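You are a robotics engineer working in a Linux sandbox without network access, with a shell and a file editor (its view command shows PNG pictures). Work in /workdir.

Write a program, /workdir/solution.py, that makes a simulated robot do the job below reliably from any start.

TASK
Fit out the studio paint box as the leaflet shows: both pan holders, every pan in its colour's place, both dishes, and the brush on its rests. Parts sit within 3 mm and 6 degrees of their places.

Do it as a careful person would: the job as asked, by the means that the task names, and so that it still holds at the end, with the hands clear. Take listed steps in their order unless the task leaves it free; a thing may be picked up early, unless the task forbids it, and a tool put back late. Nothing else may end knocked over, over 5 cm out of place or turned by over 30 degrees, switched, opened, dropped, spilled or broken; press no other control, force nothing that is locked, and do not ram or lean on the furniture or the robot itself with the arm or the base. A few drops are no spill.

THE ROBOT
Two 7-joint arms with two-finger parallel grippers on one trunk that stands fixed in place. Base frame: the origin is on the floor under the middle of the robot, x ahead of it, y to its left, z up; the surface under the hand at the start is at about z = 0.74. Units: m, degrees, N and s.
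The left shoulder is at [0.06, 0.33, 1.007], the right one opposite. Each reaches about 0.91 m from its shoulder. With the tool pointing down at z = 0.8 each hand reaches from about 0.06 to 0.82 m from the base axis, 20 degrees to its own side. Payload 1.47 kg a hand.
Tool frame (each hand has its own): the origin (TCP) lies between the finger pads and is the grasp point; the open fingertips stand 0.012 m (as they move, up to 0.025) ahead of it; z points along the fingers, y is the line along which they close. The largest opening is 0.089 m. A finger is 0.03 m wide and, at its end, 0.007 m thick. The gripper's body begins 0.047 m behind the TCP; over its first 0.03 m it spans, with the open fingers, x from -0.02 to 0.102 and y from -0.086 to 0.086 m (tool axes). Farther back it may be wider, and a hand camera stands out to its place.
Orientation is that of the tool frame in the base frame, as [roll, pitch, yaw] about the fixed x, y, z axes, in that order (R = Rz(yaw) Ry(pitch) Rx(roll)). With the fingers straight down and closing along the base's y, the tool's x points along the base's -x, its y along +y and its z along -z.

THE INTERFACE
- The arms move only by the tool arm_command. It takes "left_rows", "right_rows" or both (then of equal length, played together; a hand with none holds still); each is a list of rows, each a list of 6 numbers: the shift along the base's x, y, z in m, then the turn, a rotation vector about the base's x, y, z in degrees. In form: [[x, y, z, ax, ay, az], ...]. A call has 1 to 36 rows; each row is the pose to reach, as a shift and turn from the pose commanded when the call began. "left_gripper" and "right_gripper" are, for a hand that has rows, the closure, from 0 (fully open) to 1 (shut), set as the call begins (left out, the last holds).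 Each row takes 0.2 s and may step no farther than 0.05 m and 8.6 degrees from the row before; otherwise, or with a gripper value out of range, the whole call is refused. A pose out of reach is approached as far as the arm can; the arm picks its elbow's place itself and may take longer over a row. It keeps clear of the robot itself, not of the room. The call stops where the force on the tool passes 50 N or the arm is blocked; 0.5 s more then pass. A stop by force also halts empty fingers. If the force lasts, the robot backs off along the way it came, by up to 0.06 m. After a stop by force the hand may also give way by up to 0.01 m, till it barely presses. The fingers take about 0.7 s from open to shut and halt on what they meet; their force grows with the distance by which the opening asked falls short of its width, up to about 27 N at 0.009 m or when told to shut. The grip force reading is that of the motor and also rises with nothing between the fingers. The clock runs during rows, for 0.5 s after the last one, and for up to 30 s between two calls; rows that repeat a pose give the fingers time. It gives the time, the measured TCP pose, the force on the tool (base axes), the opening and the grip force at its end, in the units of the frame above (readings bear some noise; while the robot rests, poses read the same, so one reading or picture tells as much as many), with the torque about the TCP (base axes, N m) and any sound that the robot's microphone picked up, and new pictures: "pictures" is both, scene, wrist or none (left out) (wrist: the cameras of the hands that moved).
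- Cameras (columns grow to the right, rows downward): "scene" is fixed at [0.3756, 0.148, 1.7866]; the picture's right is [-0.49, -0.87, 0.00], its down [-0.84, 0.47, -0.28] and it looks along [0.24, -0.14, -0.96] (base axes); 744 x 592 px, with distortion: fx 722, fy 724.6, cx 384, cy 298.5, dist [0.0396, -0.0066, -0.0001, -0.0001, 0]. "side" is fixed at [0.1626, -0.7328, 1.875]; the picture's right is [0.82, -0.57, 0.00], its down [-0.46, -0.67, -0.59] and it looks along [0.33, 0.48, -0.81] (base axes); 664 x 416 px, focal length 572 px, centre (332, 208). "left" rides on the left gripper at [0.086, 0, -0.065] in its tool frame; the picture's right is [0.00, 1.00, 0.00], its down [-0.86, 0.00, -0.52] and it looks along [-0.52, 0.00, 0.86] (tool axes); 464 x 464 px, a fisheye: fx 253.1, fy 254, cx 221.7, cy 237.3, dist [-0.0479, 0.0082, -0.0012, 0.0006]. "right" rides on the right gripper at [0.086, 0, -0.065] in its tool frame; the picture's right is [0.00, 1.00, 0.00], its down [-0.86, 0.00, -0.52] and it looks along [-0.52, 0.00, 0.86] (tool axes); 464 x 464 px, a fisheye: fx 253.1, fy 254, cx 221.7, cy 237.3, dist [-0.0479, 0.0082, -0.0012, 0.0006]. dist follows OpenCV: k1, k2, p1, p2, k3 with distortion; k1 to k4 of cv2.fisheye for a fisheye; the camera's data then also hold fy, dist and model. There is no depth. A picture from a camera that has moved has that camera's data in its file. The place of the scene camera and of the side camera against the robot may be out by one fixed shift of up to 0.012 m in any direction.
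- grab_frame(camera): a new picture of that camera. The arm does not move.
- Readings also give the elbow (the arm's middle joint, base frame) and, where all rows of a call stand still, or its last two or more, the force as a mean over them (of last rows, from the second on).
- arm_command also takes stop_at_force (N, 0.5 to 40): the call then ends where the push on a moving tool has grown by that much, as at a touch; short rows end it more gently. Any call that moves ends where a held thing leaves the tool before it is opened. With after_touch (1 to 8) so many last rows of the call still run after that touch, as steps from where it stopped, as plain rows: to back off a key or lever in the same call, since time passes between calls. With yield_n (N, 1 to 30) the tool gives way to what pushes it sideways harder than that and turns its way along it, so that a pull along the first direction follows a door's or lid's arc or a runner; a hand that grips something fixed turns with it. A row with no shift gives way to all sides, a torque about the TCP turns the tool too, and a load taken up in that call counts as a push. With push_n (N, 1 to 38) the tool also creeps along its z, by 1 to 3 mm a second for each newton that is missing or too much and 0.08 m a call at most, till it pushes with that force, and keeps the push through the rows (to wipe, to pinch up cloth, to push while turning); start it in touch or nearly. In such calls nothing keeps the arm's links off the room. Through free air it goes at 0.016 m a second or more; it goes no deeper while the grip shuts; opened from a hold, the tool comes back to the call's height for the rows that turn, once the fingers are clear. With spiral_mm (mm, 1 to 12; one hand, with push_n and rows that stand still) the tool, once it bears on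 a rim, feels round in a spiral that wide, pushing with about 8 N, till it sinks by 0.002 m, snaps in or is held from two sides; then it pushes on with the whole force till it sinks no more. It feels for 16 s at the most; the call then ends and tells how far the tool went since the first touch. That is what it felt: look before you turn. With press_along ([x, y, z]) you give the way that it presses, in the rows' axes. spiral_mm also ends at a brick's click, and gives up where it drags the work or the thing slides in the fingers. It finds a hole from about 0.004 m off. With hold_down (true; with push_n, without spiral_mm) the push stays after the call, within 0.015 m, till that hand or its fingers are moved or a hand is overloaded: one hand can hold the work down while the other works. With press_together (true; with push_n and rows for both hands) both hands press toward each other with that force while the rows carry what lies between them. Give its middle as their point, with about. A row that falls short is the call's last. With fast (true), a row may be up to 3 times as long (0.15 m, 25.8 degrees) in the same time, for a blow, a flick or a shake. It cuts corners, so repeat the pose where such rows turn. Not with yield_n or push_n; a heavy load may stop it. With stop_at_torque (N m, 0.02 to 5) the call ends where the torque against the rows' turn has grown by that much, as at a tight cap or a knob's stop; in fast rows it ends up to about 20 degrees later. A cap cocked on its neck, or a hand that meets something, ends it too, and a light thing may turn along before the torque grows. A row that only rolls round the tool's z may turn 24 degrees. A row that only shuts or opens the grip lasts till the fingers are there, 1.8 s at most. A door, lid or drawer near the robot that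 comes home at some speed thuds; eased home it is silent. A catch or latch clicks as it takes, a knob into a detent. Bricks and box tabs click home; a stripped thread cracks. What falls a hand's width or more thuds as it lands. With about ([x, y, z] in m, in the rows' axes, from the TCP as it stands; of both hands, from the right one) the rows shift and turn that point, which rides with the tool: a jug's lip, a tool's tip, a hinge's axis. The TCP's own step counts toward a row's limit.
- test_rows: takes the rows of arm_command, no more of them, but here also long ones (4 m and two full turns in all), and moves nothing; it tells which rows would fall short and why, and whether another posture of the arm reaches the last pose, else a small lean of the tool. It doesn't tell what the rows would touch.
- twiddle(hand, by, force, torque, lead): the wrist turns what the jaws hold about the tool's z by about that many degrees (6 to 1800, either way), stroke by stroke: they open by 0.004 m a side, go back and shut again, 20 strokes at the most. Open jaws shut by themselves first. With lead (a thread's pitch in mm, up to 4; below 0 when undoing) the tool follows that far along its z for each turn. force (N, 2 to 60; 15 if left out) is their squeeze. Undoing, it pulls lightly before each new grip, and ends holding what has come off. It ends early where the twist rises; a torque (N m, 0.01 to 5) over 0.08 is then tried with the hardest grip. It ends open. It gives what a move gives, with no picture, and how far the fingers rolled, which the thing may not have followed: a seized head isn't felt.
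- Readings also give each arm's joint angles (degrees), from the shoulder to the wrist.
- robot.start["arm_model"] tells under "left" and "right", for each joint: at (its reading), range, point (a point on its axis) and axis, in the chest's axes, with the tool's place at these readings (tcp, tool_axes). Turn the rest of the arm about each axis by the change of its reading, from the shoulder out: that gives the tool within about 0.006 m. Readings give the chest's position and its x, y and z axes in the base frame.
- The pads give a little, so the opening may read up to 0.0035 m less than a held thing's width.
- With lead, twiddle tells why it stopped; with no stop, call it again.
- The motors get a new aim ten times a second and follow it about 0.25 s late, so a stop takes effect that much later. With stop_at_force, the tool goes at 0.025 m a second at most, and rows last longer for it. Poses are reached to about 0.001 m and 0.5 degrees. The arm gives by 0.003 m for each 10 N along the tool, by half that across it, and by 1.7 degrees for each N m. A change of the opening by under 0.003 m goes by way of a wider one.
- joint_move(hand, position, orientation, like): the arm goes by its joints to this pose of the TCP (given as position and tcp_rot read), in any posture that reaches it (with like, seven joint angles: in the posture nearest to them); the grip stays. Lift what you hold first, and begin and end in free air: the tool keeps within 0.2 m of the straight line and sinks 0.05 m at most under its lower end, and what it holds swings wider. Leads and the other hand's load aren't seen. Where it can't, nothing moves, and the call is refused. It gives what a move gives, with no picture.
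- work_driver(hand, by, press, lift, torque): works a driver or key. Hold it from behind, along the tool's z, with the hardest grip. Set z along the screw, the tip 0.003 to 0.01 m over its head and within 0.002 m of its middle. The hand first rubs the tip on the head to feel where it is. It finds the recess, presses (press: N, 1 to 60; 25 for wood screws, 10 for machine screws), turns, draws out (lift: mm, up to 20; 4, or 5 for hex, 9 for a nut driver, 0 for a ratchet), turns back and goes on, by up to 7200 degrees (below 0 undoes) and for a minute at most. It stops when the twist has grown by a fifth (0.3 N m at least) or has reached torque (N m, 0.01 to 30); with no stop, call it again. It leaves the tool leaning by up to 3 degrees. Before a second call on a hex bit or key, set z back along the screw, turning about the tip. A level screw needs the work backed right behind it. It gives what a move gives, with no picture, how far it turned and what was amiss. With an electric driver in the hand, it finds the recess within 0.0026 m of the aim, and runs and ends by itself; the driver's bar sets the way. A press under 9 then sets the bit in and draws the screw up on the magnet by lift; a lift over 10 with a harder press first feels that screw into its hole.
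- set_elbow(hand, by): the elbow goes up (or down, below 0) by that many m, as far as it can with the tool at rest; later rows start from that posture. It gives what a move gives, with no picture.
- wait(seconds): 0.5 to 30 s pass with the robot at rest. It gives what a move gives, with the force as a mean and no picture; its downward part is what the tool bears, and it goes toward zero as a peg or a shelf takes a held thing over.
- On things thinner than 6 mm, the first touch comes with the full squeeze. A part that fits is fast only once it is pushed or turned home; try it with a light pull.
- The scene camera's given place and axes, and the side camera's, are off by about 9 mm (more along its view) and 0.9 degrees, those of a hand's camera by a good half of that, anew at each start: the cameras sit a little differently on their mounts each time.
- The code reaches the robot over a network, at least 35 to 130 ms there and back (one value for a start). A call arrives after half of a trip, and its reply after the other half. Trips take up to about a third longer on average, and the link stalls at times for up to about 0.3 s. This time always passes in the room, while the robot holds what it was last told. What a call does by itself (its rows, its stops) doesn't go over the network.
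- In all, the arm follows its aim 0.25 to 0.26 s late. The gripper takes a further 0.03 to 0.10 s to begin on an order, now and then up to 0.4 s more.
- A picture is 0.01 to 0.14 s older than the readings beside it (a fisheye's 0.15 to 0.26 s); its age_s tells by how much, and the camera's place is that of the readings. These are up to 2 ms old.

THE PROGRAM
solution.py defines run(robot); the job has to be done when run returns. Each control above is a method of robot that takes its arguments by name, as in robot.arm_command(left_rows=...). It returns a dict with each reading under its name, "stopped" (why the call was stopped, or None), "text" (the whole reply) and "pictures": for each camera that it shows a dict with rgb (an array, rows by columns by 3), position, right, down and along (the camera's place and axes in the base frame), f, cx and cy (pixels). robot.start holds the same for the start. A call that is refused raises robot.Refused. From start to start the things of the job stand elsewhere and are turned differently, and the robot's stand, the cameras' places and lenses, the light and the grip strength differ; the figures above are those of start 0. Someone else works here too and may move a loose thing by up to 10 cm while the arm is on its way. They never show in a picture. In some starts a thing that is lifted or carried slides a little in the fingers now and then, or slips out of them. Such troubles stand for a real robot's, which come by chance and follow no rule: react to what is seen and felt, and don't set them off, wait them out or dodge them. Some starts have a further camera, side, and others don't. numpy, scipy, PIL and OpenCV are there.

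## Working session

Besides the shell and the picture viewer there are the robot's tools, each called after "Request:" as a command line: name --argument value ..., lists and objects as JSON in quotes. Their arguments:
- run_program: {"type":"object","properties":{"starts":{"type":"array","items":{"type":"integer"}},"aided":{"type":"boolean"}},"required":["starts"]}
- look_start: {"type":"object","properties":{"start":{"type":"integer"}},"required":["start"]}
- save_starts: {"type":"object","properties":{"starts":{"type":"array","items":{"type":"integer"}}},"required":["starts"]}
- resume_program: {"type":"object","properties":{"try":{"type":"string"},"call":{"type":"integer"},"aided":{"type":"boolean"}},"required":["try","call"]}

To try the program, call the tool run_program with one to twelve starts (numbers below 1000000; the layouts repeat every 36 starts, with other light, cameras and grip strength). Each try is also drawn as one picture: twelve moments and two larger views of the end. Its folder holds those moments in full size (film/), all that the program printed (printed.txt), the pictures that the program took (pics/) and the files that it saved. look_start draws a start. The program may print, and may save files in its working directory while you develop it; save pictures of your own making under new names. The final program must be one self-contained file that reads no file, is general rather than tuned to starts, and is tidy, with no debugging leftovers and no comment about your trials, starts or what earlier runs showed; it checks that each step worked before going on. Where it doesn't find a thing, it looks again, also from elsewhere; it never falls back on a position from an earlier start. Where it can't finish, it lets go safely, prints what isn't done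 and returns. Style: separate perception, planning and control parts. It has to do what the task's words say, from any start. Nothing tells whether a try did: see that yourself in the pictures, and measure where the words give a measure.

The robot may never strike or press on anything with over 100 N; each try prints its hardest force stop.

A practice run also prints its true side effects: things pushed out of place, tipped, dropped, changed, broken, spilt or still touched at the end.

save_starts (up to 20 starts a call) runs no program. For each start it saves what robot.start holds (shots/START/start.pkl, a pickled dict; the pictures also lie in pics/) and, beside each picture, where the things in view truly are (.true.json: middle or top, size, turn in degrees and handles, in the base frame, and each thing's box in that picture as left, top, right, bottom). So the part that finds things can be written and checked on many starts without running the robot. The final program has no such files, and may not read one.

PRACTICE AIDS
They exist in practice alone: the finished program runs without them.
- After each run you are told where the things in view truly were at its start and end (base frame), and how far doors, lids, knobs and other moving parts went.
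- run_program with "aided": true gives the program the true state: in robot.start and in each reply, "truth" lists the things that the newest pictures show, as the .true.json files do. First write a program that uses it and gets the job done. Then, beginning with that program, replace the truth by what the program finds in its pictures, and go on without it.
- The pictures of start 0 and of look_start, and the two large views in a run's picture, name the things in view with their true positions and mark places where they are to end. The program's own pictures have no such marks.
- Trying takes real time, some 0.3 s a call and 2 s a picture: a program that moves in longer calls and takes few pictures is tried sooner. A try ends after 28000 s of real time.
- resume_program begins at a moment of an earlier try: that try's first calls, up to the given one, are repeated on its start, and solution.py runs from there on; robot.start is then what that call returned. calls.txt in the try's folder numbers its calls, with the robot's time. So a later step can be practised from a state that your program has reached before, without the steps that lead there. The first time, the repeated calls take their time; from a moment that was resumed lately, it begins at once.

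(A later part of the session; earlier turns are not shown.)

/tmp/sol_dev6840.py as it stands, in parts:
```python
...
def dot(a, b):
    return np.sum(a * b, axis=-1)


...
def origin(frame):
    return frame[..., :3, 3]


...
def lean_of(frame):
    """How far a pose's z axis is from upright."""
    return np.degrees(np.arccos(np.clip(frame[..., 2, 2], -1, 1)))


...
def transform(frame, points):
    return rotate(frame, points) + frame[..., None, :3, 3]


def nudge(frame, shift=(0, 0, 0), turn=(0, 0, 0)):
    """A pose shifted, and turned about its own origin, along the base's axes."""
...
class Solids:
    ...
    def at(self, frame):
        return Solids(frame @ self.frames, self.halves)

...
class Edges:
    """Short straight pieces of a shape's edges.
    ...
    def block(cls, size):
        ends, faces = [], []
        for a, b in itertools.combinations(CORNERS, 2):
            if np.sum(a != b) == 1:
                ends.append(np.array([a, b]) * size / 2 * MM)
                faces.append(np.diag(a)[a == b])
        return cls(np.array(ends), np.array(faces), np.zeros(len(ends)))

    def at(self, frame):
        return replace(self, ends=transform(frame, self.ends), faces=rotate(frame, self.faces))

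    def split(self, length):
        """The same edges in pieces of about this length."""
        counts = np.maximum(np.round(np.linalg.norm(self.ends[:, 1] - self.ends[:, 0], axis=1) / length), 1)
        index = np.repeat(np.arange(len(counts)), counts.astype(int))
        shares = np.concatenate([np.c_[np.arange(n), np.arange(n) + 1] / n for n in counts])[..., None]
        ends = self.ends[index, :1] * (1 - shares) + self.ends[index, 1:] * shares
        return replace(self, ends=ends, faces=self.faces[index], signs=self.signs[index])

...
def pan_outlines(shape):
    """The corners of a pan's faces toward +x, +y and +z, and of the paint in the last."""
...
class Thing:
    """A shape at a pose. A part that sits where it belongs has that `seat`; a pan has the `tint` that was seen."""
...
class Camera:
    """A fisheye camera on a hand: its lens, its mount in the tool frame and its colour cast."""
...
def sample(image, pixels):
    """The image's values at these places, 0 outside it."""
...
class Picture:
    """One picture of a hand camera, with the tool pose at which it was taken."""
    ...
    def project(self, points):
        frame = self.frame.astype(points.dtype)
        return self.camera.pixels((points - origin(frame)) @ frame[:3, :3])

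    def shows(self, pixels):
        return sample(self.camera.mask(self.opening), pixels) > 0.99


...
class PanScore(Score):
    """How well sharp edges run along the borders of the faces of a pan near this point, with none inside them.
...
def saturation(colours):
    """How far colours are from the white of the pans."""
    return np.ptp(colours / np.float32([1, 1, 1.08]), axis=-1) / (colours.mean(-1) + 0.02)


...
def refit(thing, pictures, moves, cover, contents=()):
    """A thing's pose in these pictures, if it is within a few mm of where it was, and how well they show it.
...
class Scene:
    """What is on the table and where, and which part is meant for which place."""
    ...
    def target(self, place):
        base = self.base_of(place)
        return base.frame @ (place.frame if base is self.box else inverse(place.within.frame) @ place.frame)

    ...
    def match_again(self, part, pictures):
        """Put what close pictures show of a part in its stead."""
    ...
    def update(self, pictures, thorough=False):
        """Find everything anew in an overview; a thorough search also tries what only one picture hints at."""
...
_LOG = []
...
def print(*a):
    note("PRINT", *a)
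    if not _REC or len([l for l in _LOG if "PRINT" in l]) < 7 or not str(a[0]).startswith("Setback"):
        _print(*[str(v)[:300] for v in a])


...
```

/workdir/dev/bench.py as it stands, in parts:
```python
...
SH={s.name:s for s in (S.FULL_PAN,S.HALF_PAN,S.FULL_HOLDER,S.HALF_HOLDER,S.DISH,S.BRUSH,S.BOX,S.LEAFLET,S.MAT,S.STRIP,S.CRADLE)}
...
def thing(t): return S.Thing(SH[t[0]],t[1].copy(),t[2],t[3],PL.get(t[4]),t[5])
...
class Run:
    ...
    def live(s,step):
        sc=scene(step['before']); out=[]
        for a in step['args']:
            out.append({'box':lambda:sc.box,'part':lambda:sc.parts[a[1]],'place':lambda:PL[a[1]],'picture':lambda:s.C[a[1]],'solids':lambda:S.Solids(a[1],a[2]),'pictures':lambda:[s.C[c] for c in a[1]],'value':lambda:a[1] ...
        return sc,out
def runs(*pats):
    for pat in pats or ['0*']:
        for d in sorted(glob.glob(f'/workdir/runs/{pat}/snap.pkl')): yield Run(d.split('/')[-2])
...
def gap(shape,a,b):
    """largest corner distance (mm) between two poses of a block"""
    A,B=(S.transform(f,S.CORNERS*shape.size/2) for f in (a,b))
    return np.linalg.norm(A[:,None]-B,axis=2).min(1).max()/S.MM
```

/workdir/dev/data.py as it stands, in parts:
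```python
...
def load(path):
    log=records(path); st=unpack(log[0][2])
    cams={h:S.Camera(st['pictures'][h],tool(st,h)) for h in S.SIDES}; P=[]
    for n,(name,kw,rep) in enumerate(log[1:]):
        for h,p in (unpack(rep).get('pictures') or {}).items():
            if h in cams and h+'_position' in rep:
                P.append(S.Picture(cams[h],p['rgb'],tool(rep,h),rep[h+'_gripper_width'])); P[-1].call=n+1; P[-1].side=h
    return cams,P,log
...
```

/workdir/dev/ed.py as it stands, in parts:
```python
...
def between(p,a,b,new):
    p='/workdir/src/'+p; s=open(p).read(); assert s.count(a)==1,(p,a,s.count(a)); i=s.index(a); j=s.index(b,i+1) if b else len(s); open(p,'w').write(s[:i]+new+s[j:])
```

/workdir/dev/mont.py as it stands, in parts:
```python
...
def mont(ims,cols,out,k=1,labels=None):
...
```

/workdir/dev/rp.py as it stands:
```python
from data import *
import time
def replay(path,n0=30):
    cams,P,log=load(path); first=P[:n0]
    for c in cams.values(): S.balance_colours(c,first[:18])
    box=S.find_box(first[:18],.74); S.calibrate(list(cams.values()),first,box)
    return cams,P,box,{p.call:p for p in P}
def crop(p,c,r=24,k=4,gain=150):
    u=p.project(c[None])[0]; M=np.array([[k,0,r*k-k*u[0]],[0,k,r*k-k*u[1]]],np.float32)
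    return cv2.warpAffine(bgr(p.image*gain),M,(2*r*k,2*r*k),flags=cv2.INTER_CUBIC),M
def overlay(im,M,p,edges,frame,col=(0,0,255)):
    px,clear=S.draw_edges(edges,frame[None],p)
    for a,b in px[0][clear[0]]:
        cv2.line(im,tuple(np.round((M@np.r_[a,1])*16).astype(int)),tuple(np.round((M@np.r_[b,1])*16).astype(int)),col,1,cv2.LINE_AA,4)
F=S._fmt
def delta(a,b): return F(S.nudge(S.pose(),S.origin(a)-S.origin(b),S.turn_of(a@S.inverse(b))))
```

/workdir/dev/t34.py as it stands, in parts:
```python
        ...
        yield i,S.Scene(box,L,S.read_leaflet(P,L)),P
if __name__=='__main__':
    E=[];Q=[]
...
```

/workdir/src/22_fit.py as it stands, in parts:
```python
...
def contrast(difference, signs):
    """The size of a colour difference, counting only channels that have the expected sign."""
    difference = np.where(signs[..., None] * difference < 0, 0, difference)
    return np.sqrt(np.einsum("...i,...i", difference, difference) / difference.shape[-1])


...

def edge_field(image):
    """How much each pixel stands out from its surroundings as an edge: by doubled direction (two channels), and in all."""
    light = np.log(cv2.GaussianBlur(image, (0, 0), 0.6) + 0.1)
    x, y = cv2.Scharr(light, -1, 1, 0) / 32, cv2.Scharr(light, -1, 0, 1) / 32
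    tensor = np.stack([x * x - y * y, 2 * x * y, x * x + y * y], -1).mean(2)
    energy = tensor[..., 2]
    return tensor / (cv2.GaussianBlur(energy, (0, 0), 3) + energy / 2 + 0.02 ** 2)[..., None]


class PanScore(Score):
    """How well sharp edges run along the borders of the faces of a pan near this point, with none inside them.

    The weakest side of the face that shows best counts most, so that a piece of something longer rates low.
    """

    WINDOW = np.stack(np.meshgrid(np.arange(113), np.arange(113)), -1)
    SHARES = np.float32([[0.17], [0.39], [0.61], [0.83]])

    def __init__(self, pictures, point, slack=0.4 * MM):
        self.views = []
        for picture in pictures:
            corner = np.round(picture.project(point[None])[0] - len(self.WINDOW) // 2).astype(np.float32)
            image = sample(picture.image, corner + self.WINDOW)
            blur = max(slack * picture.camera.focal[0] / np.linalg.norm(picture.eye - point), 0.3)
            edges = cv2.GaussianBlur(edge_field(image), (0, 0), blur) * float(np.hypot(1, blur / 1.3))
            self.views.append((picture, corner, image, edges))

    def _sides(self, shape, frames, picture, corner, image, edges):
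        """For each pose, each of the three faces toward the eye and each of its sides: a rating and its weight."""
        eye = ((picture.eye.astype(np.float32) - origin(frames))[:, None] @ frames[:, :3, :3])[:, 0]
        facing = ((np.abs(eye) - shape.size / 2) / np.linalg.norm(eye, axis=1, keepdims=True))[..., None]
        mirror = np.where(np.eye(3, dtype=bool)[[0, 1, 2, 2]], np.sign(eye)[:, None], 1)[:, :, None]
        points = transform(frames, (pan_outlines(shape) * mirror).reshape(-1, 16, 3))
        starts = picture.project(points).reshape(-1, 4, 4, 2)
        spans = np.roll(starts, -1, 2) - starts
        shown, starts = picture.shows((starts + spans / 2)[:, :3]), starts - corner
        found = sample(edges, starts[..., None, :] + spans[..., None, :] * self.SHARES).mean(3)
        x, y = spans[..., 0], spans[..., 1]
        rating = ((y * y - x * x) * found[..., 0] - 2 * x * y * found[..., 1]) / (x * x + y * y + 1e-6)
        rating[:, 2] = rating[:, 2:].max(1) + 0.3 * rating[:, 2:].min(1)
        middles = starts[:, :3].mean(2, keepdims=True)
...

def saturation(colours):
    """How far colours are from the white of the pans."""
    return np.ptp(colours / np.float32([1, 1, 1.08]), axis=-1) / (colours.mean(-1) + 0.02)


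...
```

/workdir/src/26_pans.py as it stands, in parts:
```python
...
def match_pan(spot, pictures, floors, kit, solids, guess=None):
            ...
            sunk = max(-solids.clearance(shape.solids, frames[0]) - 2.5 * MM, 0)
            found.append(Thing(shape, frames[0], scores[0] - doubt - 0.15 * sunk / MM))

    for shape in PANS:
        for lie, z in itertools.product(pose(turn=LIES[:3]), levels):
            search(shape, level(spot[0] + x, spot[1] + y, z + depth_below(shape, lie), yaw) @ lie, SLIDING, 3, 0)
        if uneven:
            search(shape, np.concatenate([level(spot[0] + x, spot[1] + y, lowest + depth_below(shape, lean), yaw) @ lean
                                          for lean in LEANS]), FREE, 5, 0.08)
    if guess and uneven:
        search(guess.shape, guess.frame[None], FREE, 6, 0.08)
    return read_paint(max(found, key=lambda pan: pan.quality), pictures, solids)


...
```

```bash
cd /workdir/dev; cat > t37.py <<'E'
from bench import *
MM=1e-3
D=[];cams={}
for f in sorted(glob.glob('/workdir/v/cands_*.pkl')):
    out,pics=pickle.load(open(f,'rb')); P={}
    for k,(c,im,tool,op,side) in pics.items():
        cam=cams.setdefault((k[0],side),S.Camera.__new__(S.Camera))
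        if not cam.__dict__: cam.__dict__.update(c,_masks={})
        P[k]=S.Picture(cam,cv2.imdecode(im,1),tool,op)
    for tag,calls,mid,c,near in out:
        if not c or not calls: continue
        V=[]
        for k in calls:
            p=P[tag,k]; corner=np.round(p.project(mid[None])[0]-56).astype(np.float32); V.append((p,corner,S.sample(p.image,corner+S.PanScore.WINDOW).astype(np.float16)))
        D.append((tag,V,mid,c,near))
    for p in P.values(): p.rgb=None
def field(image,O):
    light=np.log(cv2.GaussianBlur(image,(0,0),O['pre'])+O['floor'])
    x,y=cv2.Scharr(light,-1,1,0)/32,cv2.Scharr(light,-1,0,1)/32
    t=np.stack([np.einsum('...i,...i',x,x)-np.einsum('...i,...i',y,y),2*np.einsum('...i,...i',x,y),np.einsum('...i,...i',x,x)+np.einsum('...i,...i',y,y)],-1)/3; e=t[...,2]
    return t/(cv2.GaussianBlur(e,(0,0),O['around'])*O['a']+e*O['e']+O['k']**2)[...,None]
FC={}
def probe(O):
    """samples per candidate and view"""
    key=tuple(O[k] for k in ('pre','floor','around','a','e','k','slack','mid'))
    if key in FC: return FC[key]
    rows=[]
    for n,(tag,V,mid,c,near) in enumerate(D):
        for picture,corner,image in V:
            image=image.astype(np.float32); blur=max(O['slack']*MM*253/np.linalg.norm(picture.eye-mid),0.3)
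            edges=cv2.GaussianBlur(field(image,O),(0,0),blur)*float(np.hypot(1,blur/1.3))
            frames=np.float32([f for _,f,_ in c]); half=np.float32([SH[s].size/2 for s,_,_ in c]); ol=np.array([S.pan_outlines(SH[s]) for s,_,_ in c])
            eye=((picture.eye.astype(np.float32)-S.origin(frames))[:,None]@frames[:,:3,:3])[:,0]
            facing=((np.abs(eye)-half)/np.linalg.norm(eye,axis=1,keepdims=True))[...,None]
            mirror=np.where(np.eye(3,dtype=bool)[[0,1,2,2]],np.sign(eye)[:,None],1)[:,:,None]
            starts=picture.project(S.transform(frames,(ol*mirror).reshape(-1,16,3))).reshape(-1,4,4,2); spans=np.roll(starts,-1,2)-starts
            shown,starts=picture.shows((starts+spans/2)[:,:3]),starts-corner
            found=S.sample(edges,starts[...,None,:]+spans[...,None,:]*S.PanScore.SHARES).mean(3); x,y=spans[...,0],spans[...,1]
            rating=((y*y-x*x)*found[...,0]-2*x*y*found[...,1])/(x*x+y*y+1e-6)
            m=starts[:,:3].mean(2,keepdims=True); inside=S.sample(edges,np.concatenate([m,(1-O['mid'])*m+O['mid']*starts[:,:3]],2))[...,2:].mean(2)
            col=S.sample(image,m); u,v=spans[:,:3,0],spans[:,:3,1]; area=np.abs(u[...,0]*v[...,1]-u[...,1]*v[...,0]); width=area/np.maximum(np.linalg.norm(u,axis=-1),np.linalg.norm(v,axis=-1))
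            rows.append((np.full(len(c),n),np.arange(len(c)),rating,inside,S.saturation(col),facing,shown,width[...,None]*(facing>0),np.abs(frames[:,2,:3,None])))
    FC[key]=[np.concatenate(z) for z in zip(*rows)]
    if len(FC)>6: FC.pop(next(iter(FC)))
    return FC[key]
first=np.r_[0,np.cumsum([len(d[3]) for d in D])]; good=np.array([g for d in D for _,_,g in d[3]]); spot=np.repeat(np.arange(len(D)),np.diff(first)); near=np.array([d[4] for d in D])
lean=np.array([1<S.lean_of(f)<89 for d in D for _,f,_ in d[3]]); close=np.array([d[0].endswith('c') for d in D])
def score(O):
    n,j,r,inside,sat,facing,shown,width,up=probe(O); r=r.copy(); idx=first[n]+j
    r[:,2]=r[:,2:].max(1)+O['both']*r[:,2:].min(1)
    r=r[:,:3]-O['inner']*inside*(np.clip((width-O['i0'])/O['i1'],0,1) if O['px'] else np.clip(2*facing-0.8,0,1))
    r[:,:2]=np.minimum(r[:,:2],r[:,:2]*np.clip(1.8-5*sat[:,:2],0,1))
    w=(np.clip((width-O['w0'])/O['w1'],0,O['wmax']) if O['px'] else np.clip(2*facing-.5,0,1))*shown*np.where(up<.6,O['steep'],1)
    T,W=np.zeros((2,first[-1],3,4)); np.add.at(T,idx,w*r); np.add.at(W,idx,w)
    weakest=(T/(W+O['prior'])).min(2)[np.arange(len(T)),W.sum(2).argmax(1)]
    return (1-O['weak'])*T.sum((1,2))/(W.sum((1,2))+4*O['prior'])+O['weak']*weakest-O['lean']*lean
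def judge(O,show=False):
    s=score(O); pos=np.full(len(D),-9.);neg=pos.copy(); np.maximum.at(pos,spot[good],s[good]); np.maximum.at(neg,spot[~good],s[~good])
    has=pos>-9; scale=np.median(pos[has])/0.8; pos,neg=pos/scale,neg/scale
    m=(pos-neg)[has&(neg>-5)]; fp=neg[~near]
    loss=np.mean(np.logaddexp(0,(0.45-pos[has])/.06))+np.mean(np.logaddexp(0,(0.1-m)/.06))+np.mean(np.logaddexp(0,(fp-.33)/.06))
    if show: print('loss %.3f scale %.2f'%(loss,scale),'pos',np.quantile(pos[has],[0,.01,.05,.2]).round(2),'close',np.quantile(pos[has&close],[0,.05,.5]).round(2),'margin',np.quantile(m,[0,.01,.05]).round(2),'false',np.quantile(fp,[.5,.9,.97,1]).round(2),len(fp),flush=True)
    return loss
O=dict(pre=.6,floor=.1,around=3,a=1,e=.5,k=.02,slack=.4,mid=.45,both=.3,inner=1,px=0,i0=6,i1=8,w0=4,w1=10,wmax=1,steep=.5,prior=.2,weak=.35,lean=.08)
if __name__=='__main__':
    t=time.time(); judge(O,True); print(time.time()-t); O['px']=1; best=judge(O,True)
    opts=dict(w0=[2,4,6,8],w1=[6,10,14,20],i0=[4,6,8,10],i1=[4,8,14],inner=[.5,1,1.5,2],both=[0,.3,.6],steep=[.3,.5,1],prior=[.05,.1,.2],weak=[.2,.35,.5],lean=[.04,.08,.12],around=[2,3,4.5],k=[.01,.02,.035],e=[.25,.5,1],pre=[.4,.6,.9],slack=[.3,.4,.7],mid=[.3,.45,.6],floor=[.1,.3,.8])
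    for rnd in range(2):
        for k,vs in opts.items():
            ls=[judge(O|{k:v}) for v in vs]; O[k]=vs[int(np.argmin(ls))]; print(k,dict(zip(vs,np.round(ls,3).tolist())),flush=True) if rnd else 0
        judge(O,True)
    print(O)
E
timeout 570 python3 t37.py
```

```text
loss 0.341 scale 1.00 pos [0.29 0.48 0.56 0.66] close [0.52 0.63 0.89] margin [0.   0.12 0.27] false [0.1  0.33 0.4  0.86] 461
7.253744840621948
loss 0.323 scale 1.11 pos [0.37 0.45 0.55 0.66] close [0.42 0.53 0.8 ] margin [-0.08  0.12  0.24] false [0.1  0.33 0.41 0.78] 461
loss 0.123 scale 0.67 pos [0.31 0.41 0.51 0.66] close [0.38 0.42 0.64] margin [0.04 0.12 0.29] false [-0.05  0.11  0.2   0.54] 461
w0 {2: 0.123, 4: 0.144, 6: 0.166, 8: 0.172}
w1 {6: 0.123, 10: 0.125, 14: 0.132, 20: 0.163}
i0 {4: 0.121, 6: 0.123, 8: 0.13, 10: 0.137}
i1 {4: 0.136, 8: 0.121, 14: 0.117}
inner {0.5: 0.157, 1: 0.122, 1.5: 0.117, 2: 0.143}
both {0: 0.123, 0.3: 0.117, 0.6: 0.137}
steep {0.3: 0.124, 0.5: 0.117, 1: 0.117}
prior {0.05: 0.116, 0.1: 0.117, 0.2: 0.117}
weak {0.2: 0.155, 0.35: 0.117, 0.5: 0.116}
lean {0.04: 0.136, 0.08: 0.121, 0.12: 0.116}
around {2: 0.285, 3: 0.116, 4.5: 0.127}
k {0.01: 0.116, 0.02: 0.117, 0.035: 0.127}
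e {0.25: 0.118, 0.5: 0.112, 1: 0.116}
pre {0.4: 0.112, 0.6: 0.123, 0.9: 0.144}
slack {0.3: 0.112, 0.4: 0.114, 0.7: 0.131}
mid {0.3: 0.112, 0.45: 0.153, 0.6: 0.226}
floor {0.1: 0.112, 0.3: 0.115, 0.8: 0.12}
loss 0.112 scale 1.06 pos [0.29 0.47 0.56 0.67] close [0.45 0.54 0.68] margin [0.05 0.13 0.33] false [-0.02  0.14  0.21  0.53] 461
{'pre': 0.4, 'floor': 0.1, 'around': 3, 'a': 1, 'e': 0.5, 'k': 0.01, 'slack': 0.3, 'mid': 0.3, 'both': 0.3, 'inner': 1.5, 'px': 1, 'i0': 4, 'i1': 14, 'w0': 2, 'w1': 6, 'wmax': 1, 'steep': 1, 'prior': 0.05, 'weak': 0.5, 'lean': 0.12}
```

```bash
cd /workdir && python3 - <<'E'
import sys; sys.path.insert(0,'/workdir/dev')
from ed import *
between('22_fit.py','def edge_field','def saturation','''def edge_field(image):
    """How far each pixel stands out from those around as an edge: by doubled direction (two channels), and in all."""
    light = np.log(cv2.GaussianBlur(image, (0, 0), 0.5) + 0.1)
    x, y = cv2.Scharr(light, -1, 1, 0) / 32, cv2.Scharr(light, -1, 0, 1) / 32
    tensor = np.stack([dot(x, x) - dot(y, y), 2 * dot(x, y), dot(x, x) + dot(y, y)], -1) / 3
    energy = tensor[..., 2]
    return tensor / (cv2.GaussianBlur(energy, (0, 0), 3) + energy / 2 + 0.015 ** 2)[..., None]


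class PanScore(Score):
    """How well sharp edges run along the borders of the faces of a pan near this point, with none inside them.

    The weakest side of the face that shows best counts most, so that a piece of something longer rates low.
    """

    WINDOW = np.stack(np.meshgrid(np.arange(113), np.arange(113)), -1)
    SHARES = np.float32([[0.17], [0.39], [0.61], [0.83]])

    def __init__(self, pictures, point, slack=0.3 * MM):
        self.views = []
        for picture in pictures:
            corner = np.round(picture.project(point[None])[0] - len(self.WINDOW) // 2).astype(np.float32)
            image = sample(picture.image, corner + self.WINDOW)
            blur = max(slack * picture.camera.focal[0] / np.linalg.norm(picture.eye - point), 0.3)
            edges = cv2.GaussianBlur(edge_field(image), (0, 0), blur) * float(np.hypot(1, blur / 1.3))
            self.views.append((picture, corner, image, edges))

    def _sides(self, shape, frames, picture, corner, image, edges):
        """For each pose, each of the three faces toward the eye and each of its sides: a rating and its weight."""
        eye = ((picture.eye.astype(np.float32) - origin(frames))[:, None] @ frames[:, :3, :3])[:, 0]
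        mirror = np.where(np.eye(3, dtype=bool)[[0, 1, 2, 2]], np.sign(eye)[:, None], 1)[:, :, None]
        points = transform(frames, (pan_outlines(shape) * mirror).reshape(-1, 16, 3))
        starts = picture.project(points).reshape(-1, 4, 4, 2)
        spans = np.roll(starts, -1, 2) - starts
        shown, starts = picture.shows((starts + spans / 2)[:, :3]), starts - corner
        x, y = spans[..., 0], spans[..., 1]
        squares = x * x + y * y + 1e-6
        widths = np.abs(x[:, :3, :1] * y[:, :3, 1:2] - y[:, :3, :1] * x[:, :3, 1:2])
        widths *= (np.abs(eye) > shape.size / 2)[..., None] / np.sqrt(squares[:, :3].max(2, keepdims=True))

        found = sample(edges, starts[..., None, :] + spans[..., None, :] * self.SHARES).mean(3)
        rating = ((y * y - x * x) * found[..., 0] - 2 * x * y * found[..., 1]) / squares
        rating[:, 2] = rating[:, 2:].max(1) + 0.3 * rating[:, 2:].min(1)
        middles = starts[:, :3].mean(2, keepdims=True)
        inside = sample(edges, np.concatenate([middles, 0.7 * middles + 0.3 * starts[:, :3]], 2))[..., 2:].mean(2)
        rating = rating[:, :3] - inside * np.clip((widths - 4) / 9, 0, 1.5)
        white = np.clip(1.8 - 5 * saturation(sample(image, middles[:, :2])), 0, 1)
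        rating[:, :2] = np.minimum(rating[:, :2], rating[:, :2] * white)
        steep = np.abs(frames[:, 2, :3, None]) < 0.6
        return rating, np.clip((widths - 2) / 8, 0, 1) * shown / (1 + steep)

    def __call__(self, shape, frames):
        flat = frames.reshape(-1, 4, 4).astype(np.float32)
        total, weight = np.zeros((2, len(flat), 3, 4))
        for view in self.views:
            rating, share = self._sides(shape, flat, *view)
            total, weight = total + share * rating, weight + share
        weakest = (total / (weight + 0.1)).min(2)[np.arange(len(flat)), weight.sum(2).argmax(1)]
        return (0.55 * total.sum((1, 2)) / (weight.sum((1, 2)) + 0.4) + 0.45 * weakest).reshape(frames.shape[:-2])


''')
s=open('/workdir/src/26_pans.py').read().replace('FREE, 5, 0.08','FREE, 5, 0.1').replace('FREE, 6, 0.08','FREE, 6, 0.1'); open('/workdir/src/26_pans.py','w').write(s)
E
cd dev; cat > t38.py <<'E'
# close-ups of pans, through Scene.match_again
from bench import *
for R in runs(*sys.argv[1:]):
    for st in R.steps:
        if st['kind']!='match_again': continue
        sc,(part,pics)=R.live(st)
        if part.shape not in S.PANS: continue
        S._LOG.clear(); sc.match_again(part,pics); new=sc.parts[-1] if sc.parts and sc.parts[-1].inspected and np.linalg.norm(sc.parts[-1].position-part.position)<.03 else None
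        l=[x for x in S._LOG if 'again' in x][0]; q=float(l.split('q')[-1][:-1]); paint=[x[8:] for x in S._LOG if 'paint' in x]
        if q<.7 or ' l0 ' not in l.split('> <')[1] or float(paint[0].split()[0])<.3: print(R.start,st['call'],'l%.0f'%S.lean_of(part.frame),l.split('> <')[1],paint)
E
python3 t34.py 0 3 4 6 7 8 9 11 14 16 19 21 22 26 29 > ../v/o1.txt &  python3 t38.py; python3 t32.py; wait; cat ../v/o1.txt
```

```text
0 225 l90 half pan 557.8,-216.2,749.4 y-62 l93 q0.63> ['0.86 1.89', '0.08 1.64']
0 253 l90 half pan 557.5,-216.5,748.5 y-61 l90 q0.70> ['0.08 1.43', '0.83 1.63']
0 287 l180 half pan 636.8,-317.6,753.0 y111 l0 q0.69> ['0.06 1.32']
0 312 l180 half pan 637.1,-317.7,753.0 y110 l0 q0.73> ['0.06 1.30']
0 337 l180 half pan 636.9,-318.0,753.0 y110 l0 q0.69> ['0.06 1.31']
0 348 l120 half pan 399.2,-6.4,747.0 y-92 l90 q0.69> ['0.07 1.06', '0.02 1.70']
0 351 l90 half pan 573.6,-441.1,748.5 y-14 l90 q0.77> ['0.04 1.01', '0.11 2.78']
0 380 l90 half pan 399.3,-6.4,747.0 y-93 l90 q0.52> ['0.08 1.15', '0.03 1.37']
0 406 l90 half pan 399.0,-6.7,747.0 y-92 l90 q0.63> ['0.06 1.21', '0.05 1.66']
0 465 l90 half pan 399.1,-6.6,747.0 y-94 l90 q0.50> ['0.08 1.10', '0.05 1.62']
14 297 l90 half pan 815.3,-318.1,746.9 y7 l77 q0.67> ['0.15 2.28', '0.06 1.20']
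14 322 l90 half pan 816.1,-318.3,747.7 y4 l74 q0.63> ['0.13 3.43', '0.06 0.98']
14 347 l90 half pan 815.6,-318.2,747.6 y6 l75 q0.61> ['0.12 3.19', '0.06 0.96']
14 373 l90 half pan 815.4,-318.3,747.1 y-178 l79 q0.74> ['0.05 1.09', '0.14 1.73']
14 384 l105 half pan 403.8,0.4,747.4 y11 l90 q0.61> ['0.13 4.99', '0.04 1.02']
14 436 l90 half pan 403.3,0.2,747.4 y12 l90 q0.68> ['0.14 4.68', '0.06 1.28']
14 449 l30 half pan 427.3,-0.2,744.4 y10 l0 q0.92> ['0.07 3.19']
16 138 l90 full pan 676.1,292.2,748.6 y93 l90 q0.78> ['1.09 1.36', '0.06 1.01']
16 284 l0 half pan 424.9,-297.0,744.1 y34 l0 q0.94> ['0.05 1.41']
16 287 l0 full pan 626.2,-92.6,766.1 y0 l0 q0.12> ['0.20 0.99']
16 291 l0 full pan 626.0,-69.6,766.1 y1 l0 q0.15> ['0.21 0.99']
16 295 l0 full pan 625.9,-132.6,762.1 y91 l0 q0.09> ['0.16 1.10']
16 299 l0 half pan 624.6,-109.5,762.1 y91 l0 q0.06> ['0.16 0.94']
16 303 l0 half pan 624.9,-61.9,766.1 y89 l0 q0.10> ['0.19 1.00']
16 307 l0 half pan 624.9,-158.3,762.1 y88 l0 q0.05> ['0.17 0.96']
16 371 l90 full pan 597.7,29.0,748.6 y-104 l90 q0.74> ['0.08 1.07', '0.31 1.02']
16 481 l0 half pan 424.9,-296.4,744.1 y34 l0 q0.96> ['0.07 1.43']
22 87 l90 full pan 698.2,131.9,748.8 y-87 l90 q0.54> ['0.06 1.32', '1.28 1.29']
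22 91 l0 half pan 416.3,94.7,762.3 y0 l0 q0.00> ['0.05 1.08']
22 184 l42 half pan 765.0,-235.3,747.7 y78 l41 q0.84> ['1.07 1.40']
22 227 l0 half pan 409.1,26.4,772.3 y0 l0 q0.00> ['0.21 0.94']
22 273 l0 half pan 539.6,18.3,762.3 y-5 l0 q0.15> ['0.15 0.97']
22 333 l37 half pan 690.7,-140.7,750.6 y135 l42 q0.78> ['0.03 1.46']
22 385 l41 half pan 690.7,-140.9,750.5 y138 l41 q0.75> ['0.03 1.45']
22 439 l40 half pan 690.8,-140.9,751.0 y137 l43 q0.76> ['0.03 1.44']
26 125 l39 full pan 525.7,330.7,752.2 y45 l39 q0.73> ['0.78 1.21']
26 141 l30 full pan 667.9,337.2,750.6 y141 l25 q0.81> ['0.74 1.84']
26 429 l180 half pan 617.9,-371.6,752.6 y102 l0 q0.79> ['0.05 1.39']
4 173 l0 half pan 380.8,-123.9,761.7 y0 l0 q0.00> ['0.15 0.95']
4 242 l180 half pan 672.0,-142.1,743.7 y0 l0 q0.00> ['0.10 1.01']
4 244 l0 half pan 995.7,201.4,750.8 y46 l36 q0.68> ['1.54 1.15']
4 248 l0 full pan 552.1,-132.3,771.7 y1 l0 q0.20> ['1.15 1.05']
4 252 l0 full pan 550.0,-80.2,761.7 y-1 l0 q0.06> ['0.14 0.92']
4 256 l0 full pan 527.9,-133.0,771.7 y3 l0 q0.32> ['1.09 0.98']
4 314 l180 half pan 668.9,-350.7,752.7 y14 l0 q0.82> ['0.06 1.43']
4 316 l0 half pan 995.8,202.3,751.6 y48 l38 q0.69> ['1.54 1.17']
4 320 l0 full pan 554.3,-131.8,771.7 y3 l0 q0.21> ['1.04 1.05']
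4 324 l0 full pan 527.6,-133.3,771.7 y4 l0 q0.35> ['1.00 1.07']
4 391 l90 half pan 743.3,-183.6,746.7 y93 l90 q0.69> ['1.05 1.97', '0.04 1.30']
4 423 l0 half pan 458.1,-81.7,761.7 y3 l0 q0.12> ['0.16 0.95']
4 486 l180 half pan 668.9,-350.5,752.7 y13 l0 q0.87> ['0.05 1.43']
8 120 l26 full pan 690.0,486.2,750.3 y157 l25 q0.95> ['0.67 1.80']
8 150 l90 full pan 616.1,494.1,748.3 y101 l90 q0.83> ['0.81 2.51', '0.05 1.03']
8 181 l15 half pan 399.6,-1.3,743.8 y80 l0 q0.69> ['0.38 1.02']
9 94 l23 full pan 769.0,230.4,749.2 y89 l20 q0.88> ['1.46 1.54']
9 138 l47 full pan 520.4,129.3,752.0 y91 l36 q0.71> ['0.69 1.13']
9 166 l39 full pan 520.6,129.1,752.5 y90 l35 q0.71> ['0.68 1.16']
9 250 l90 half pan 725.4,-440.8,749.2 y-12 l90 q0.87> ['0.03 1.07', '0.78 2.21']
9 281 l0 half pan 764.9,-388.6,744.7 y9 l0 q0.86> ['0.07 1.41']
9 292 l0 half pan 340.6,29.5,744.7 y166 l0 q0.86> ['0.02 1.47']
confirm 0 165 False ['0 confirm full pan 7 False 1 [-4.6 -0.6 0.0|0.0 0.0 -0.4] 0.91']
confirm 0 169 False ['0 confirm full pan 7 False 3 [-3.0 -0.5 0.0|0.0 0.0 -0.2] 0.85']
track 0 226 False <half pan 557.2,-216.5,748.5 y-63 l90 q0.48> q0.34 [-0.6 0.0 -0.1|-0.0 -0.2 0.0]
confirm 0 284 True ['0 confirm half pan 6 True 1 [-0.7 0.5 0.0|0.0 0.0 -2.8] 0.54']
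track 0 288 False <half pan 637.4,-318.2,753.0 y-72 l180 q0.47> q0.83 [-1.0 0.0 0.0|-0.0 -0.0 -0.3]
track 0 313 False <half pan 638.7,-317.1,753.0 y-119 l180 q0.44> q0.06 [0.7 2.2 0.0|0.0 0.0 15.6]
track 0 338 True <half pan 637.7,-319.1,753.0 y-71 l180 q0.49> q0.69 [-2.4 0.0 0.0|-0.0 0.0 -0.3]
track 0 382 False <half pan 399.3,-11.9,744.0 y-83 l180 q0.34> q-0.02 [-1.6 1.3 0.0|0.0 0.0 4.1]
track 14 105 True <full pan 759.1,174.8,753.4 y16 l0 q0.78> q0.50 [-0.3 0.1 0.0|0.0 0.0 0.6]
track 14 224 True <half pan 534.9,-454.2,744.4 y57 l0 q0.81> q0.52 [0.8 -0.4 0.0|0.0 0.0 3.3]
confirm 14 286 True ['0 confirm half pan 6 False 1 [-0.1 -1.6 0.0|0.0 0.0 2.4] 0.29']
confirm 14 294 True ['0 confirm half pan 7 True 1 [-0.0 -0.6 0.0|0.0 0.0 0.3] 0.45']
track 14 298 False <half pan 817.7,-318.6,744.4 y-175 l180 q0.50> q0.30 [2.2 -0.4 0.0|0.0 0.0 2.8]
track 14 323 False <half pan 818.1,-318.2,744.4 y180 l180 q0.46> q0.39 [2.7 -0.5 0.0|0.0 0.0 1.1]
track 14 348 False <half pan 818.2,-318.2,744.4 y178 l180 q0.46> q0.27 [2.6 -0.8 0.0|-0.0 0.0 -0.8]
track 14 374 True <half pan 814.3,-318.3,747.4 y1 l90 q0.52> q0.47 [-0.0 -0.1 -1.4|-0.6 0.0 0.0]
track 14 439 True <half pan 403.2,0.2,747.4 y12 l90 q0.45> q0.42 [-0.0 -0.8 -0.9|-0.6 0.0 0.0]
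confirm 22 161 False ['0 confirm full pan 7 False 1 [-3.8 -0.2 0.0|0.0 0.0 -0.1] 0.91']
confirm 22 164 False ['0 confirm full pan 7 False 3 [-3.0 -0.8 0.0|0.0 0.0 -0.1] 0.85']
confirm 22 254 True ['0 confirm half pan 4 True 1 [-0.8 -0.4 0.0|0.0 0.0 -0.9] 0.47']
confirm 22 273 False ['0 confirm half pan 7 False 3 [0.0 1.2 0.0|0.0 0.0 -0.2] 0.15']
track 26 85 True <full pan 866.7,221.8,743.6 y49 l0 q0.74> q0.73 [0.1 -4.8 0.0|0.0 0.0 -1.4]
track 26 142 True <full pan 667.6,337.2,750.2 y139 l24 q0.67> q0.74 [-2.2 0.0 -0.6|-0.9 1.1 3.2]
confirm 26 246 True ['0 confirm half pan 1 True 1 [-0.8 -0.1 0.0|0.0 0.0 1.6] 0.52']
track 26 313 False <half pan 568.8,-462.7,743.6 y154 l0 q0.71> q-0.09 [0.5 -0.6 0.0|0.0 0.0 -7.8]
track 26 335 False <half pan 568.9,-462.9,743.6 y154 l0 q0.69> q-0.05 [0.5 -4.1 0.0|0.0 0.0 2.9]
track 26 357 False <half pan 568.7,-462.8,743.6 y156 l0 q0.71> q-0.08 [0.9 -0.6 0.0|0.0 0.0 -8.6]
track 26 380 False <half pan 569.0,-462.4,743.6 y155 l0 q0.70> q-0.00 [1.3 -2.7 0.0|0.0 0.0 9.9]
track 26 406 True <half pan 568.7,-462.8,743.6 y155 l0 q0.70> q-0.10 [1.1 -1.2 0.0|0.0 0.0 -7.9]
confirm 26 437 False ['0 confirm half pan 7 True 1 [-1.0 -0.6 0.0|0.0 0.0 4.4] 0.57']
track 4 112 False <full pan 922.8,227.7,743.7 y50 l0 q0.74> q-0.05 [-4.3 4.7 0.0|0.0 0.0 -2.5]
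track 4 135 True <full pan 670.8,171.6,752.7 y1 l0 q0.78> q0.60 [-0.0 2.5 0.0|0.0 0.0 -0.7]
track 4 392 True <half pan 743.0,-184.1,746.7 y90 l90 q0.51> q0.77 [-0.0 -0.5 -2.2|-1.8 0.0 0.0]
track 4 425 False <full pan 466.3,-81.7,761.7 y131 l0 q0.32> q-0.09 [-1.0 0.4 0.0|0.0 0.0 -13.6]
track 4 455 True <half pan 790.9,-235.0,752.7 y31 l0 q0.68> q0.79 [-1.4 1.5 0.0|0.0 0.0 2.3]
track 4 487 True <half pan 669.4,-350.8,752.7 y13 l0 q0.60> q0.51 [-0.4 0.1 0.0|0.0 0.0 1.3]
track 8 171 True <half pan 794.5,-170.6,743.8 y16 l0 q0.74> q0.32 [1.8 0.1 0.0|0.0 0.0 0.5]
confirm 8 190 True ['0 confirm half pan 1 True 1 [0.3 0.1 0.0|0.0 0.0 -0.7] 0.51']
track 8 200 True <half pan 401.5,-306.2,743.8 y116 l0 q0.71> q0.89 [0.1 -0.4 0.0|0.0 0.0 15.7]
track 8 247 True <half pan 453.7,-110.2,743.8 y13 l0 q0.56> q0.77 [-1.0 -0.2 0.0|0.0 0.0 7.0]
track 9 140 False <full pan 521.1,128.5,752.8 y89 l38 q0.47> q0.84 [-1.2 0.5 0.2|-0.5 -2.5 3.2]
171 [[-0.1   0.17  0.88  1.01  1.08]
 [ 0.06  0.21  0.74  2.27  6.32]
 [ 0.02  0.12  0.88  4.87 15.69]
 [ 0.02  0.05  0.22  2.    6.32]]
neg 747 [-0.12  0.09  0.24  0.65]
117 [[ 0.45  0.57  0.83  0.98  1.01]
 [-1.26 -0.94 -0.2   0.69  0.95]
 [-0.97 -0.58 -0.04  0.43  1.14]
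 [-2.76 -1.52  0.03  1.87  4.37]]
## 0 13s missing [] 7:l0 q0.76 8:l90 q0.69
## 3 19s missing [] 8:l0 q1.07 7:l0 q0.81
## 4 16s missing [] 8:l0 q1.05 7:l0 q0.91
## 6 16s missing [] 7:l0 q0.68 8:l0 q0.55 
    pink full pan tilt 0 dy 5 <full pan 713.8,297.7,753.1 y157 l0 q0.61> 
    gold half pan tilt 0 dy 1 <half pan 774.3,-281.1,744.1 y138 l0 q0.54>
## 7 15s missing [] 8:l0 q1.00 7:l0 q0.92 
    purple full pan tilt 21 dy -2 <full pan 728.4,438.1,749.4 y43 l27 q0.83>
## 8 18s missing [] 7:l0 q0.97 8:l0 q0.95 
    purple full pan tilt 22 dy 3 <full pan 690.4,486.0,750.8 y160 l28 q0.79>
## 9 16s missing [] 8:l0 q1.04 2:l27 q0.64
## 11 16s missing [] 7:l0 q0.97 8:l0 q0.94 
    blue full pan tilt 20 dy 1 <full pan 733.4,82.9,749.5 y140 l28 q0.95>
## 14 16s missing [] 7:l0 q0.98 8:l90 q0.65
## 16 15s missing [] 8:l0 q1.00 7:l0 q0.75
## 19 17s missing [] 7:l90 q0.79 8:l0 q0.78 
    pink full pan tilt 0 dy 0 <full pan 644.7,322.4,756.3 y88 l13 q0.58> 
    purple full pan tilt 0 dy 1 <full pan 740.2,475.3,752.7 y120 l0 q0.55>
## 21 18s missing [] 8:l0 q0.93 7:l0 q0.61 
    blue full pan tilt 23 dy 4 <full pan 706.0,140.4,749.7 y165 l30 q0.89>
## 22 17s missing [] 8:l0 q1.03 7:l45 q0.50 
    gold half pan tilt 36 dy 1 <half pan 764.9,-234.9,748.6 y79 l43 q0.68>
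## 26 16s missing [] 8:l0 q0.90 7:l0 q0.80 
    purple full pan tilt 21 dy 2 <full pan 667.7,336.9,750.9 y143 l29 q0.80>
## 29 16s missing [] 8:l0 q0.92 7:l0 q0.90 
    green full pan tilt 0 dy -0 <full pan 644.2,142.4,754.6 y82 l13 q0.79>
[ 0.12  0.17 -0.98  0.23] [0.49 0.52 0.34 1.01] [0.54 0.72 0.93]
```

```bash
cd /workdir/dev; cat > t39.py <<'E'
from bench import *
np.set_printoptions(precision=2,suppress=True,linewidth=200)
ims=[];lab=[]
for name,calls in (('015_start26',(313,406)),('015_start14',(286,297,105)),('015_start8',(171,)),('015_start0',(226,))):
    R=Run(name)
    for st in R.steps:
        if st['call'] not in calls: continue
        sc,a=R.live(st); th=a[0]
        if th.shape not in S.PANS: continue
        if st['kind']=='track': V=[a[1]]; fr=th.frame
        elif st['kind']=='confirm': V=a[2]; fr=sc.target(a[1])
        else: V=a[1]; fr=th.frame
        f2,q=S.refit(S.Thing(th.shape,fr),V,S.SLIDING,None); s=S.PanScore(V,S.origin(fr)); print(st['call'],st['kind'],round(q,2))
        for v in s.views:
            p=v[0]; r,w=s._sides(th.shape,f2[None].astype(np.float32),*v); print('   ',r.ravel(),w[0].mean(1))
            im,M=crop(p,S.origin(fr),r=36,k=3,gain=230); ims.append(im.copy()); overlay(im,M,p,S.Edges.block(th.shape.size*1e3),f2); ims.append(im); lab+=[st['call']]*2
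mont(ims,6,'/workdir/v/a.png',labels=lab)
E
python3 t39.py
```

```text
313 track -0.09
    [-0.07 -0.08  0.   -0.05 -0.33 -0.14 -0.56 -0.14  0.71  0.37 -0.26 -0.26] [0.01 0.35 1.  ]
406 track -0.1
    [-0.2  -0.24  0.    0.   -0.37  0.   -0.48 -0.07  0.65  0.26 -0.26 -0.22] [0.03 0.34 1.  ]
105 track 0.5
    [ 0.47  0.69  1.07  0.11 -0.25  1.11  0.08  0.38  0.72  0.67  0.52  0.57] [0.   0.23 1.  ]
286 confirm 0.29
    [ 0.17 -0.67  1.08 -0.1   0.14  0.29  0.03  0.37  0.55  1.02  0.21  0.21] [0.38 0.   1.  ]
297 match_again 0.48
    [ 0.16  0.59  0.8   0.61  0.74  0.56  0.28  0.02  0.89 -0.02  0.84  1.42] [1.  0.  0.4]
    [ 1.02  0.84  0.08  0.54  0.49 -0.57 -0.08 -0.49  0.08  1.28 -0.11  1.39] [1.   0.5  0.44]
    [ 0.26  0.89  0.91  0.97  0.9   0.84  0.02 -0.09 -0.28 -0.07 -0.17  0.75] [1.  0.  0.5]
171 track 0.32
    [-0.06  0.33  0.14  0.76  0.09  0.19  0.39  0.28  0.79  0.74  0.13  0.65] [0.18 0.   1.  ]
226 track 0.34
    [-0.12  0.73  0.61  0.7   0.37  0.45  0.34  0.34  0.03 -0.12  1.08  0.86] [0.11 1.   0.11]
```

View /workdir/v/a.png

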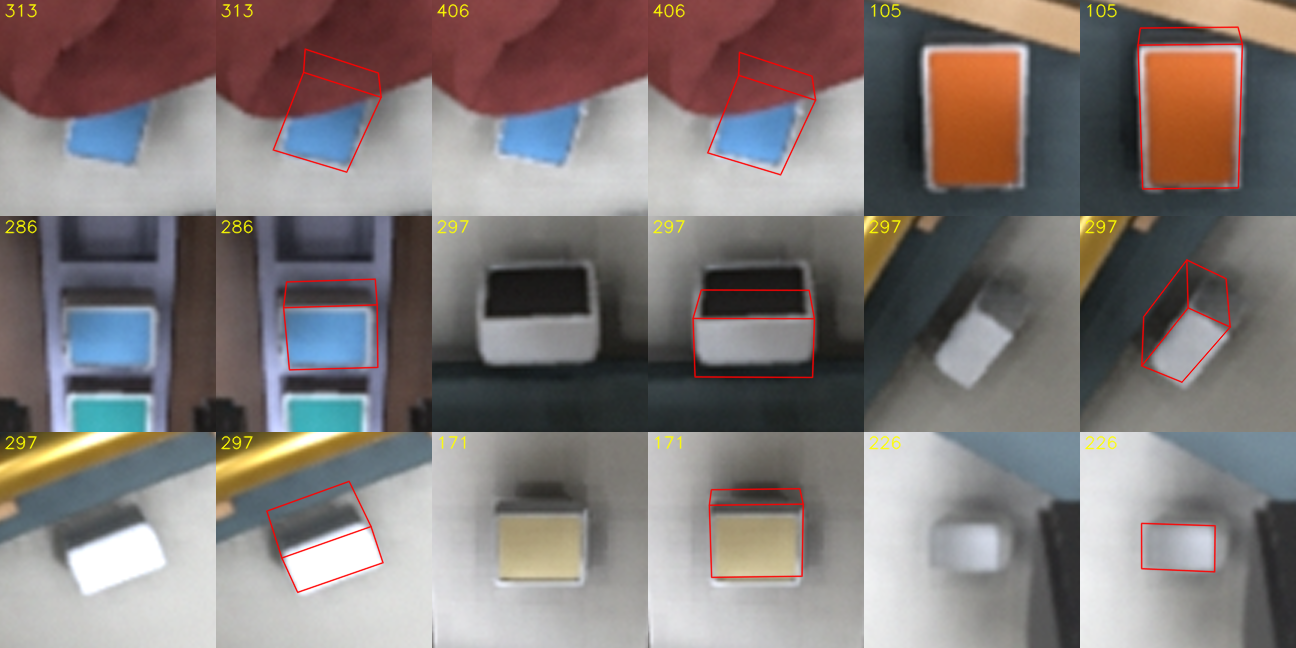

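```bash
cd /workdir/dev; cat > t40.py <<'E'
from bench import *
out=[];pics={}
for R in runs('015*'):
    tag=R.name+'t'
    for st in R.steps:
        if st['kind'] not in ('track','confirm') or not st['result']: continue
        sc,a=R.live(st); th=a[0]
        if th.shape not in S.PANS or (R.start,st['call'])==(26,406): continue
        V=[a[1]] if st['kind']=='track' else a[2]
        if len(V)>1: continue
        fr=thing(st['after']['parts'][st['args'][0][1]]).frame; p=V[0]
        pics[tag,p.call]=({k:v for k,v in p.camera.__dict__.items() if k!='_masks'},cv2.imencode('.png',p.rgb)[1],p.tool,p.opening,p.side)
        f2,q=S.refit(S.Thing(th.shape,fr),V,S.SLIDING,None); c=[(th.shape.name,fr,True)]+[(th.shape.name,f2,True)]*int(gap(th.shape,fr,f2)<.7)
        for sh in ((6,0),(0,7),(-9,5)):
            f2,q=S.refit(S.Thing(th.shape,S.nudge(fr,np.r_[sh,0]*1e-3)),V,S.SLIDING,None)
            if gap(th.shape,fr,f2)>3: c.append((th.shape.name,f2,False))
        out.append((tag,[p.call],S.origin(fr),c,True))
pickle.dump((out,pics),open('/workdir/v/cands_track.pkl','wb'))
E
python3 t40.py & (python3 t36.py 0 3 4 6 7 8 9 11; python3 t36.py close) & python3 t36.py 14 16 19 21 22 26 29 011_start1 011_start2; wait
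python3 - <<'E'
s=open('t37.py').read()
s=s.replace("    return t/(cv2.GaussianBlur(e,(0,0),O['around'])*O['a']+e*O['e']+O['k']**2)[...,None]","    return t/((cv2.GaussianBlur(e,(0,0),O['around'])*O['a']+e*O['e'])[...,None]+np.float32([O['k'],O['k'],O['kin']])**2)")
s=s.replace("'slack','mid'))","'slack','mid','kin'))")
s=s.replace("O=dict(pre=.6,floor=.1,around=3,a=1,e=.5,k=.02,slack=.4,mid=.45,both=.3,inner=1,px=0,i0=6,i1=8,w0=4,w1=10,wmax=1,steep=.5,prior=.2,weak=.35,lean=.08)","O=dict(pre=.5,floor=.1,around=3,a=1,e=.5,k=.015,kin=.015,slack=.3,mid=.3,both=.3,inner=1.5,px=1,i0=4,i1=14,w0=2,w1=8,wmax=1,steep=.5,prior=.1,weak=.45,lean=.1)")
s=s.replace("'close',np","'track',np.quantile(pos[has&track],[0,.02,.05,.5]).round(2),'close',np").replace("def score(O):","track=np.array([d[0].endswith('t') for d in D])\ndef score(O):")
s=s.replace("opts=dict(w0=[2,4,6,8],w1=[6,10,14,20],i0=[4,6,8,10],i1=[4,8,14],","opts=dict(kin=[.015,.025,.04,.06],w0=[2,4],w1=[6,8,12],i0=[4,7],i1=[8,14],").replace("around=[2,3,4.5],k=[.01,.02,.035],e=[.25,.5,1],pre=[.4,.6,.9],slack=[.3,.4,.7],mid=[.3,.45,.6],floor=[.1,.3,.8]","k=[.008,.015,.025],mid=[.3,.45]")
open('t37.py','w').write(s)
E
```

```text
(no output)
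```

```bash
cd /workdir/dev; timeout 570 python3 t37.py
```

```text
loss 0.223 scale 1.09 pos [0.09 0.39 0.54 0.68] track [0.09 0.39 0.44 0.77] close [0.46 0.56 0.73] margin [-0.21  0.1   0.29] false [0.06 0.24 0.32 0.68] 458
12.271889209747314
loss 0.223 scale 1.09 pos [0.09 0.39 0.54 0.68] track [0.09 0.39 0.44 0.77] close [0.46 0.56 0.73] margin [-0.21  0.1   0.29] false [0.06 0.24 0.32 0.68] 458
loss 0.197 scale 1.11 pos [0.01 0.35 0.52 0.68] track [0.01 0.34 0.46 0.79] close [0.45 0.54 0.76] margin [-0.27  0.11  0.31] false [0.03 0.19 0.24 0.69] 458
kin {0.015: 0.211, 0.025: 0.197, 0.04: 0.192, 0.06: 0.192}
w0 {2: 0.192, 4: 0.213}
w1 {6: 1.075, 8: 0.197, 12: 0.192}
i0 {4: 0.192, 7: 0.194}
i1 {8: 0.192, 14: 0.19}
inner {0.5: 0.225, 1: 0.198, 1.5: 0.19, 2: 0.193}
both {0: 0.181, 0.3: 0.19, 0.6: 0.207}
steep {0.3: 0.196, 0.5: 0.185, 1: 0.181}
prior {0.05: 0.181, 0.1: 0.184, 0.2: 0.191}
weak {0.2: 0.326, 0.35: 0.214, 0.5: 0.181}
lean {0.04: 0.214, 0.08: 0.195, 0.12: 0.181}
k {0.008: 0.181, 0.015: 0.18, 0.025: 0.182}
mid {0.3: 0.18, 0.45: 0.211}
loss 0.180 scale 0.97 pos [0.08 0.43 0.56 0.7 ] track [0.08 0.42 0.51 0.79] close [0.53 0.62 0.78] margin [-0.23  0.11  0.31] false [0.05 0.21 0.26 0.68] 458
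{'pre': 0.5, 'floor': 0.1, 'around': 3, 'a': 1, 'e': 0.5, 'k': 0.015, 'kin': 0.04, 'slack': 0.3, 'mid': 0.3, 'both': 0, 'inner': 1.5, 'px': 1, 'i0': 4, 'i1': 14, 'w0': 2, 'w1': 12, 'wmax': 1, 'steep': 1, 'prior': 0.05, 'weak': 0.5, 'lean': 0.12}
```

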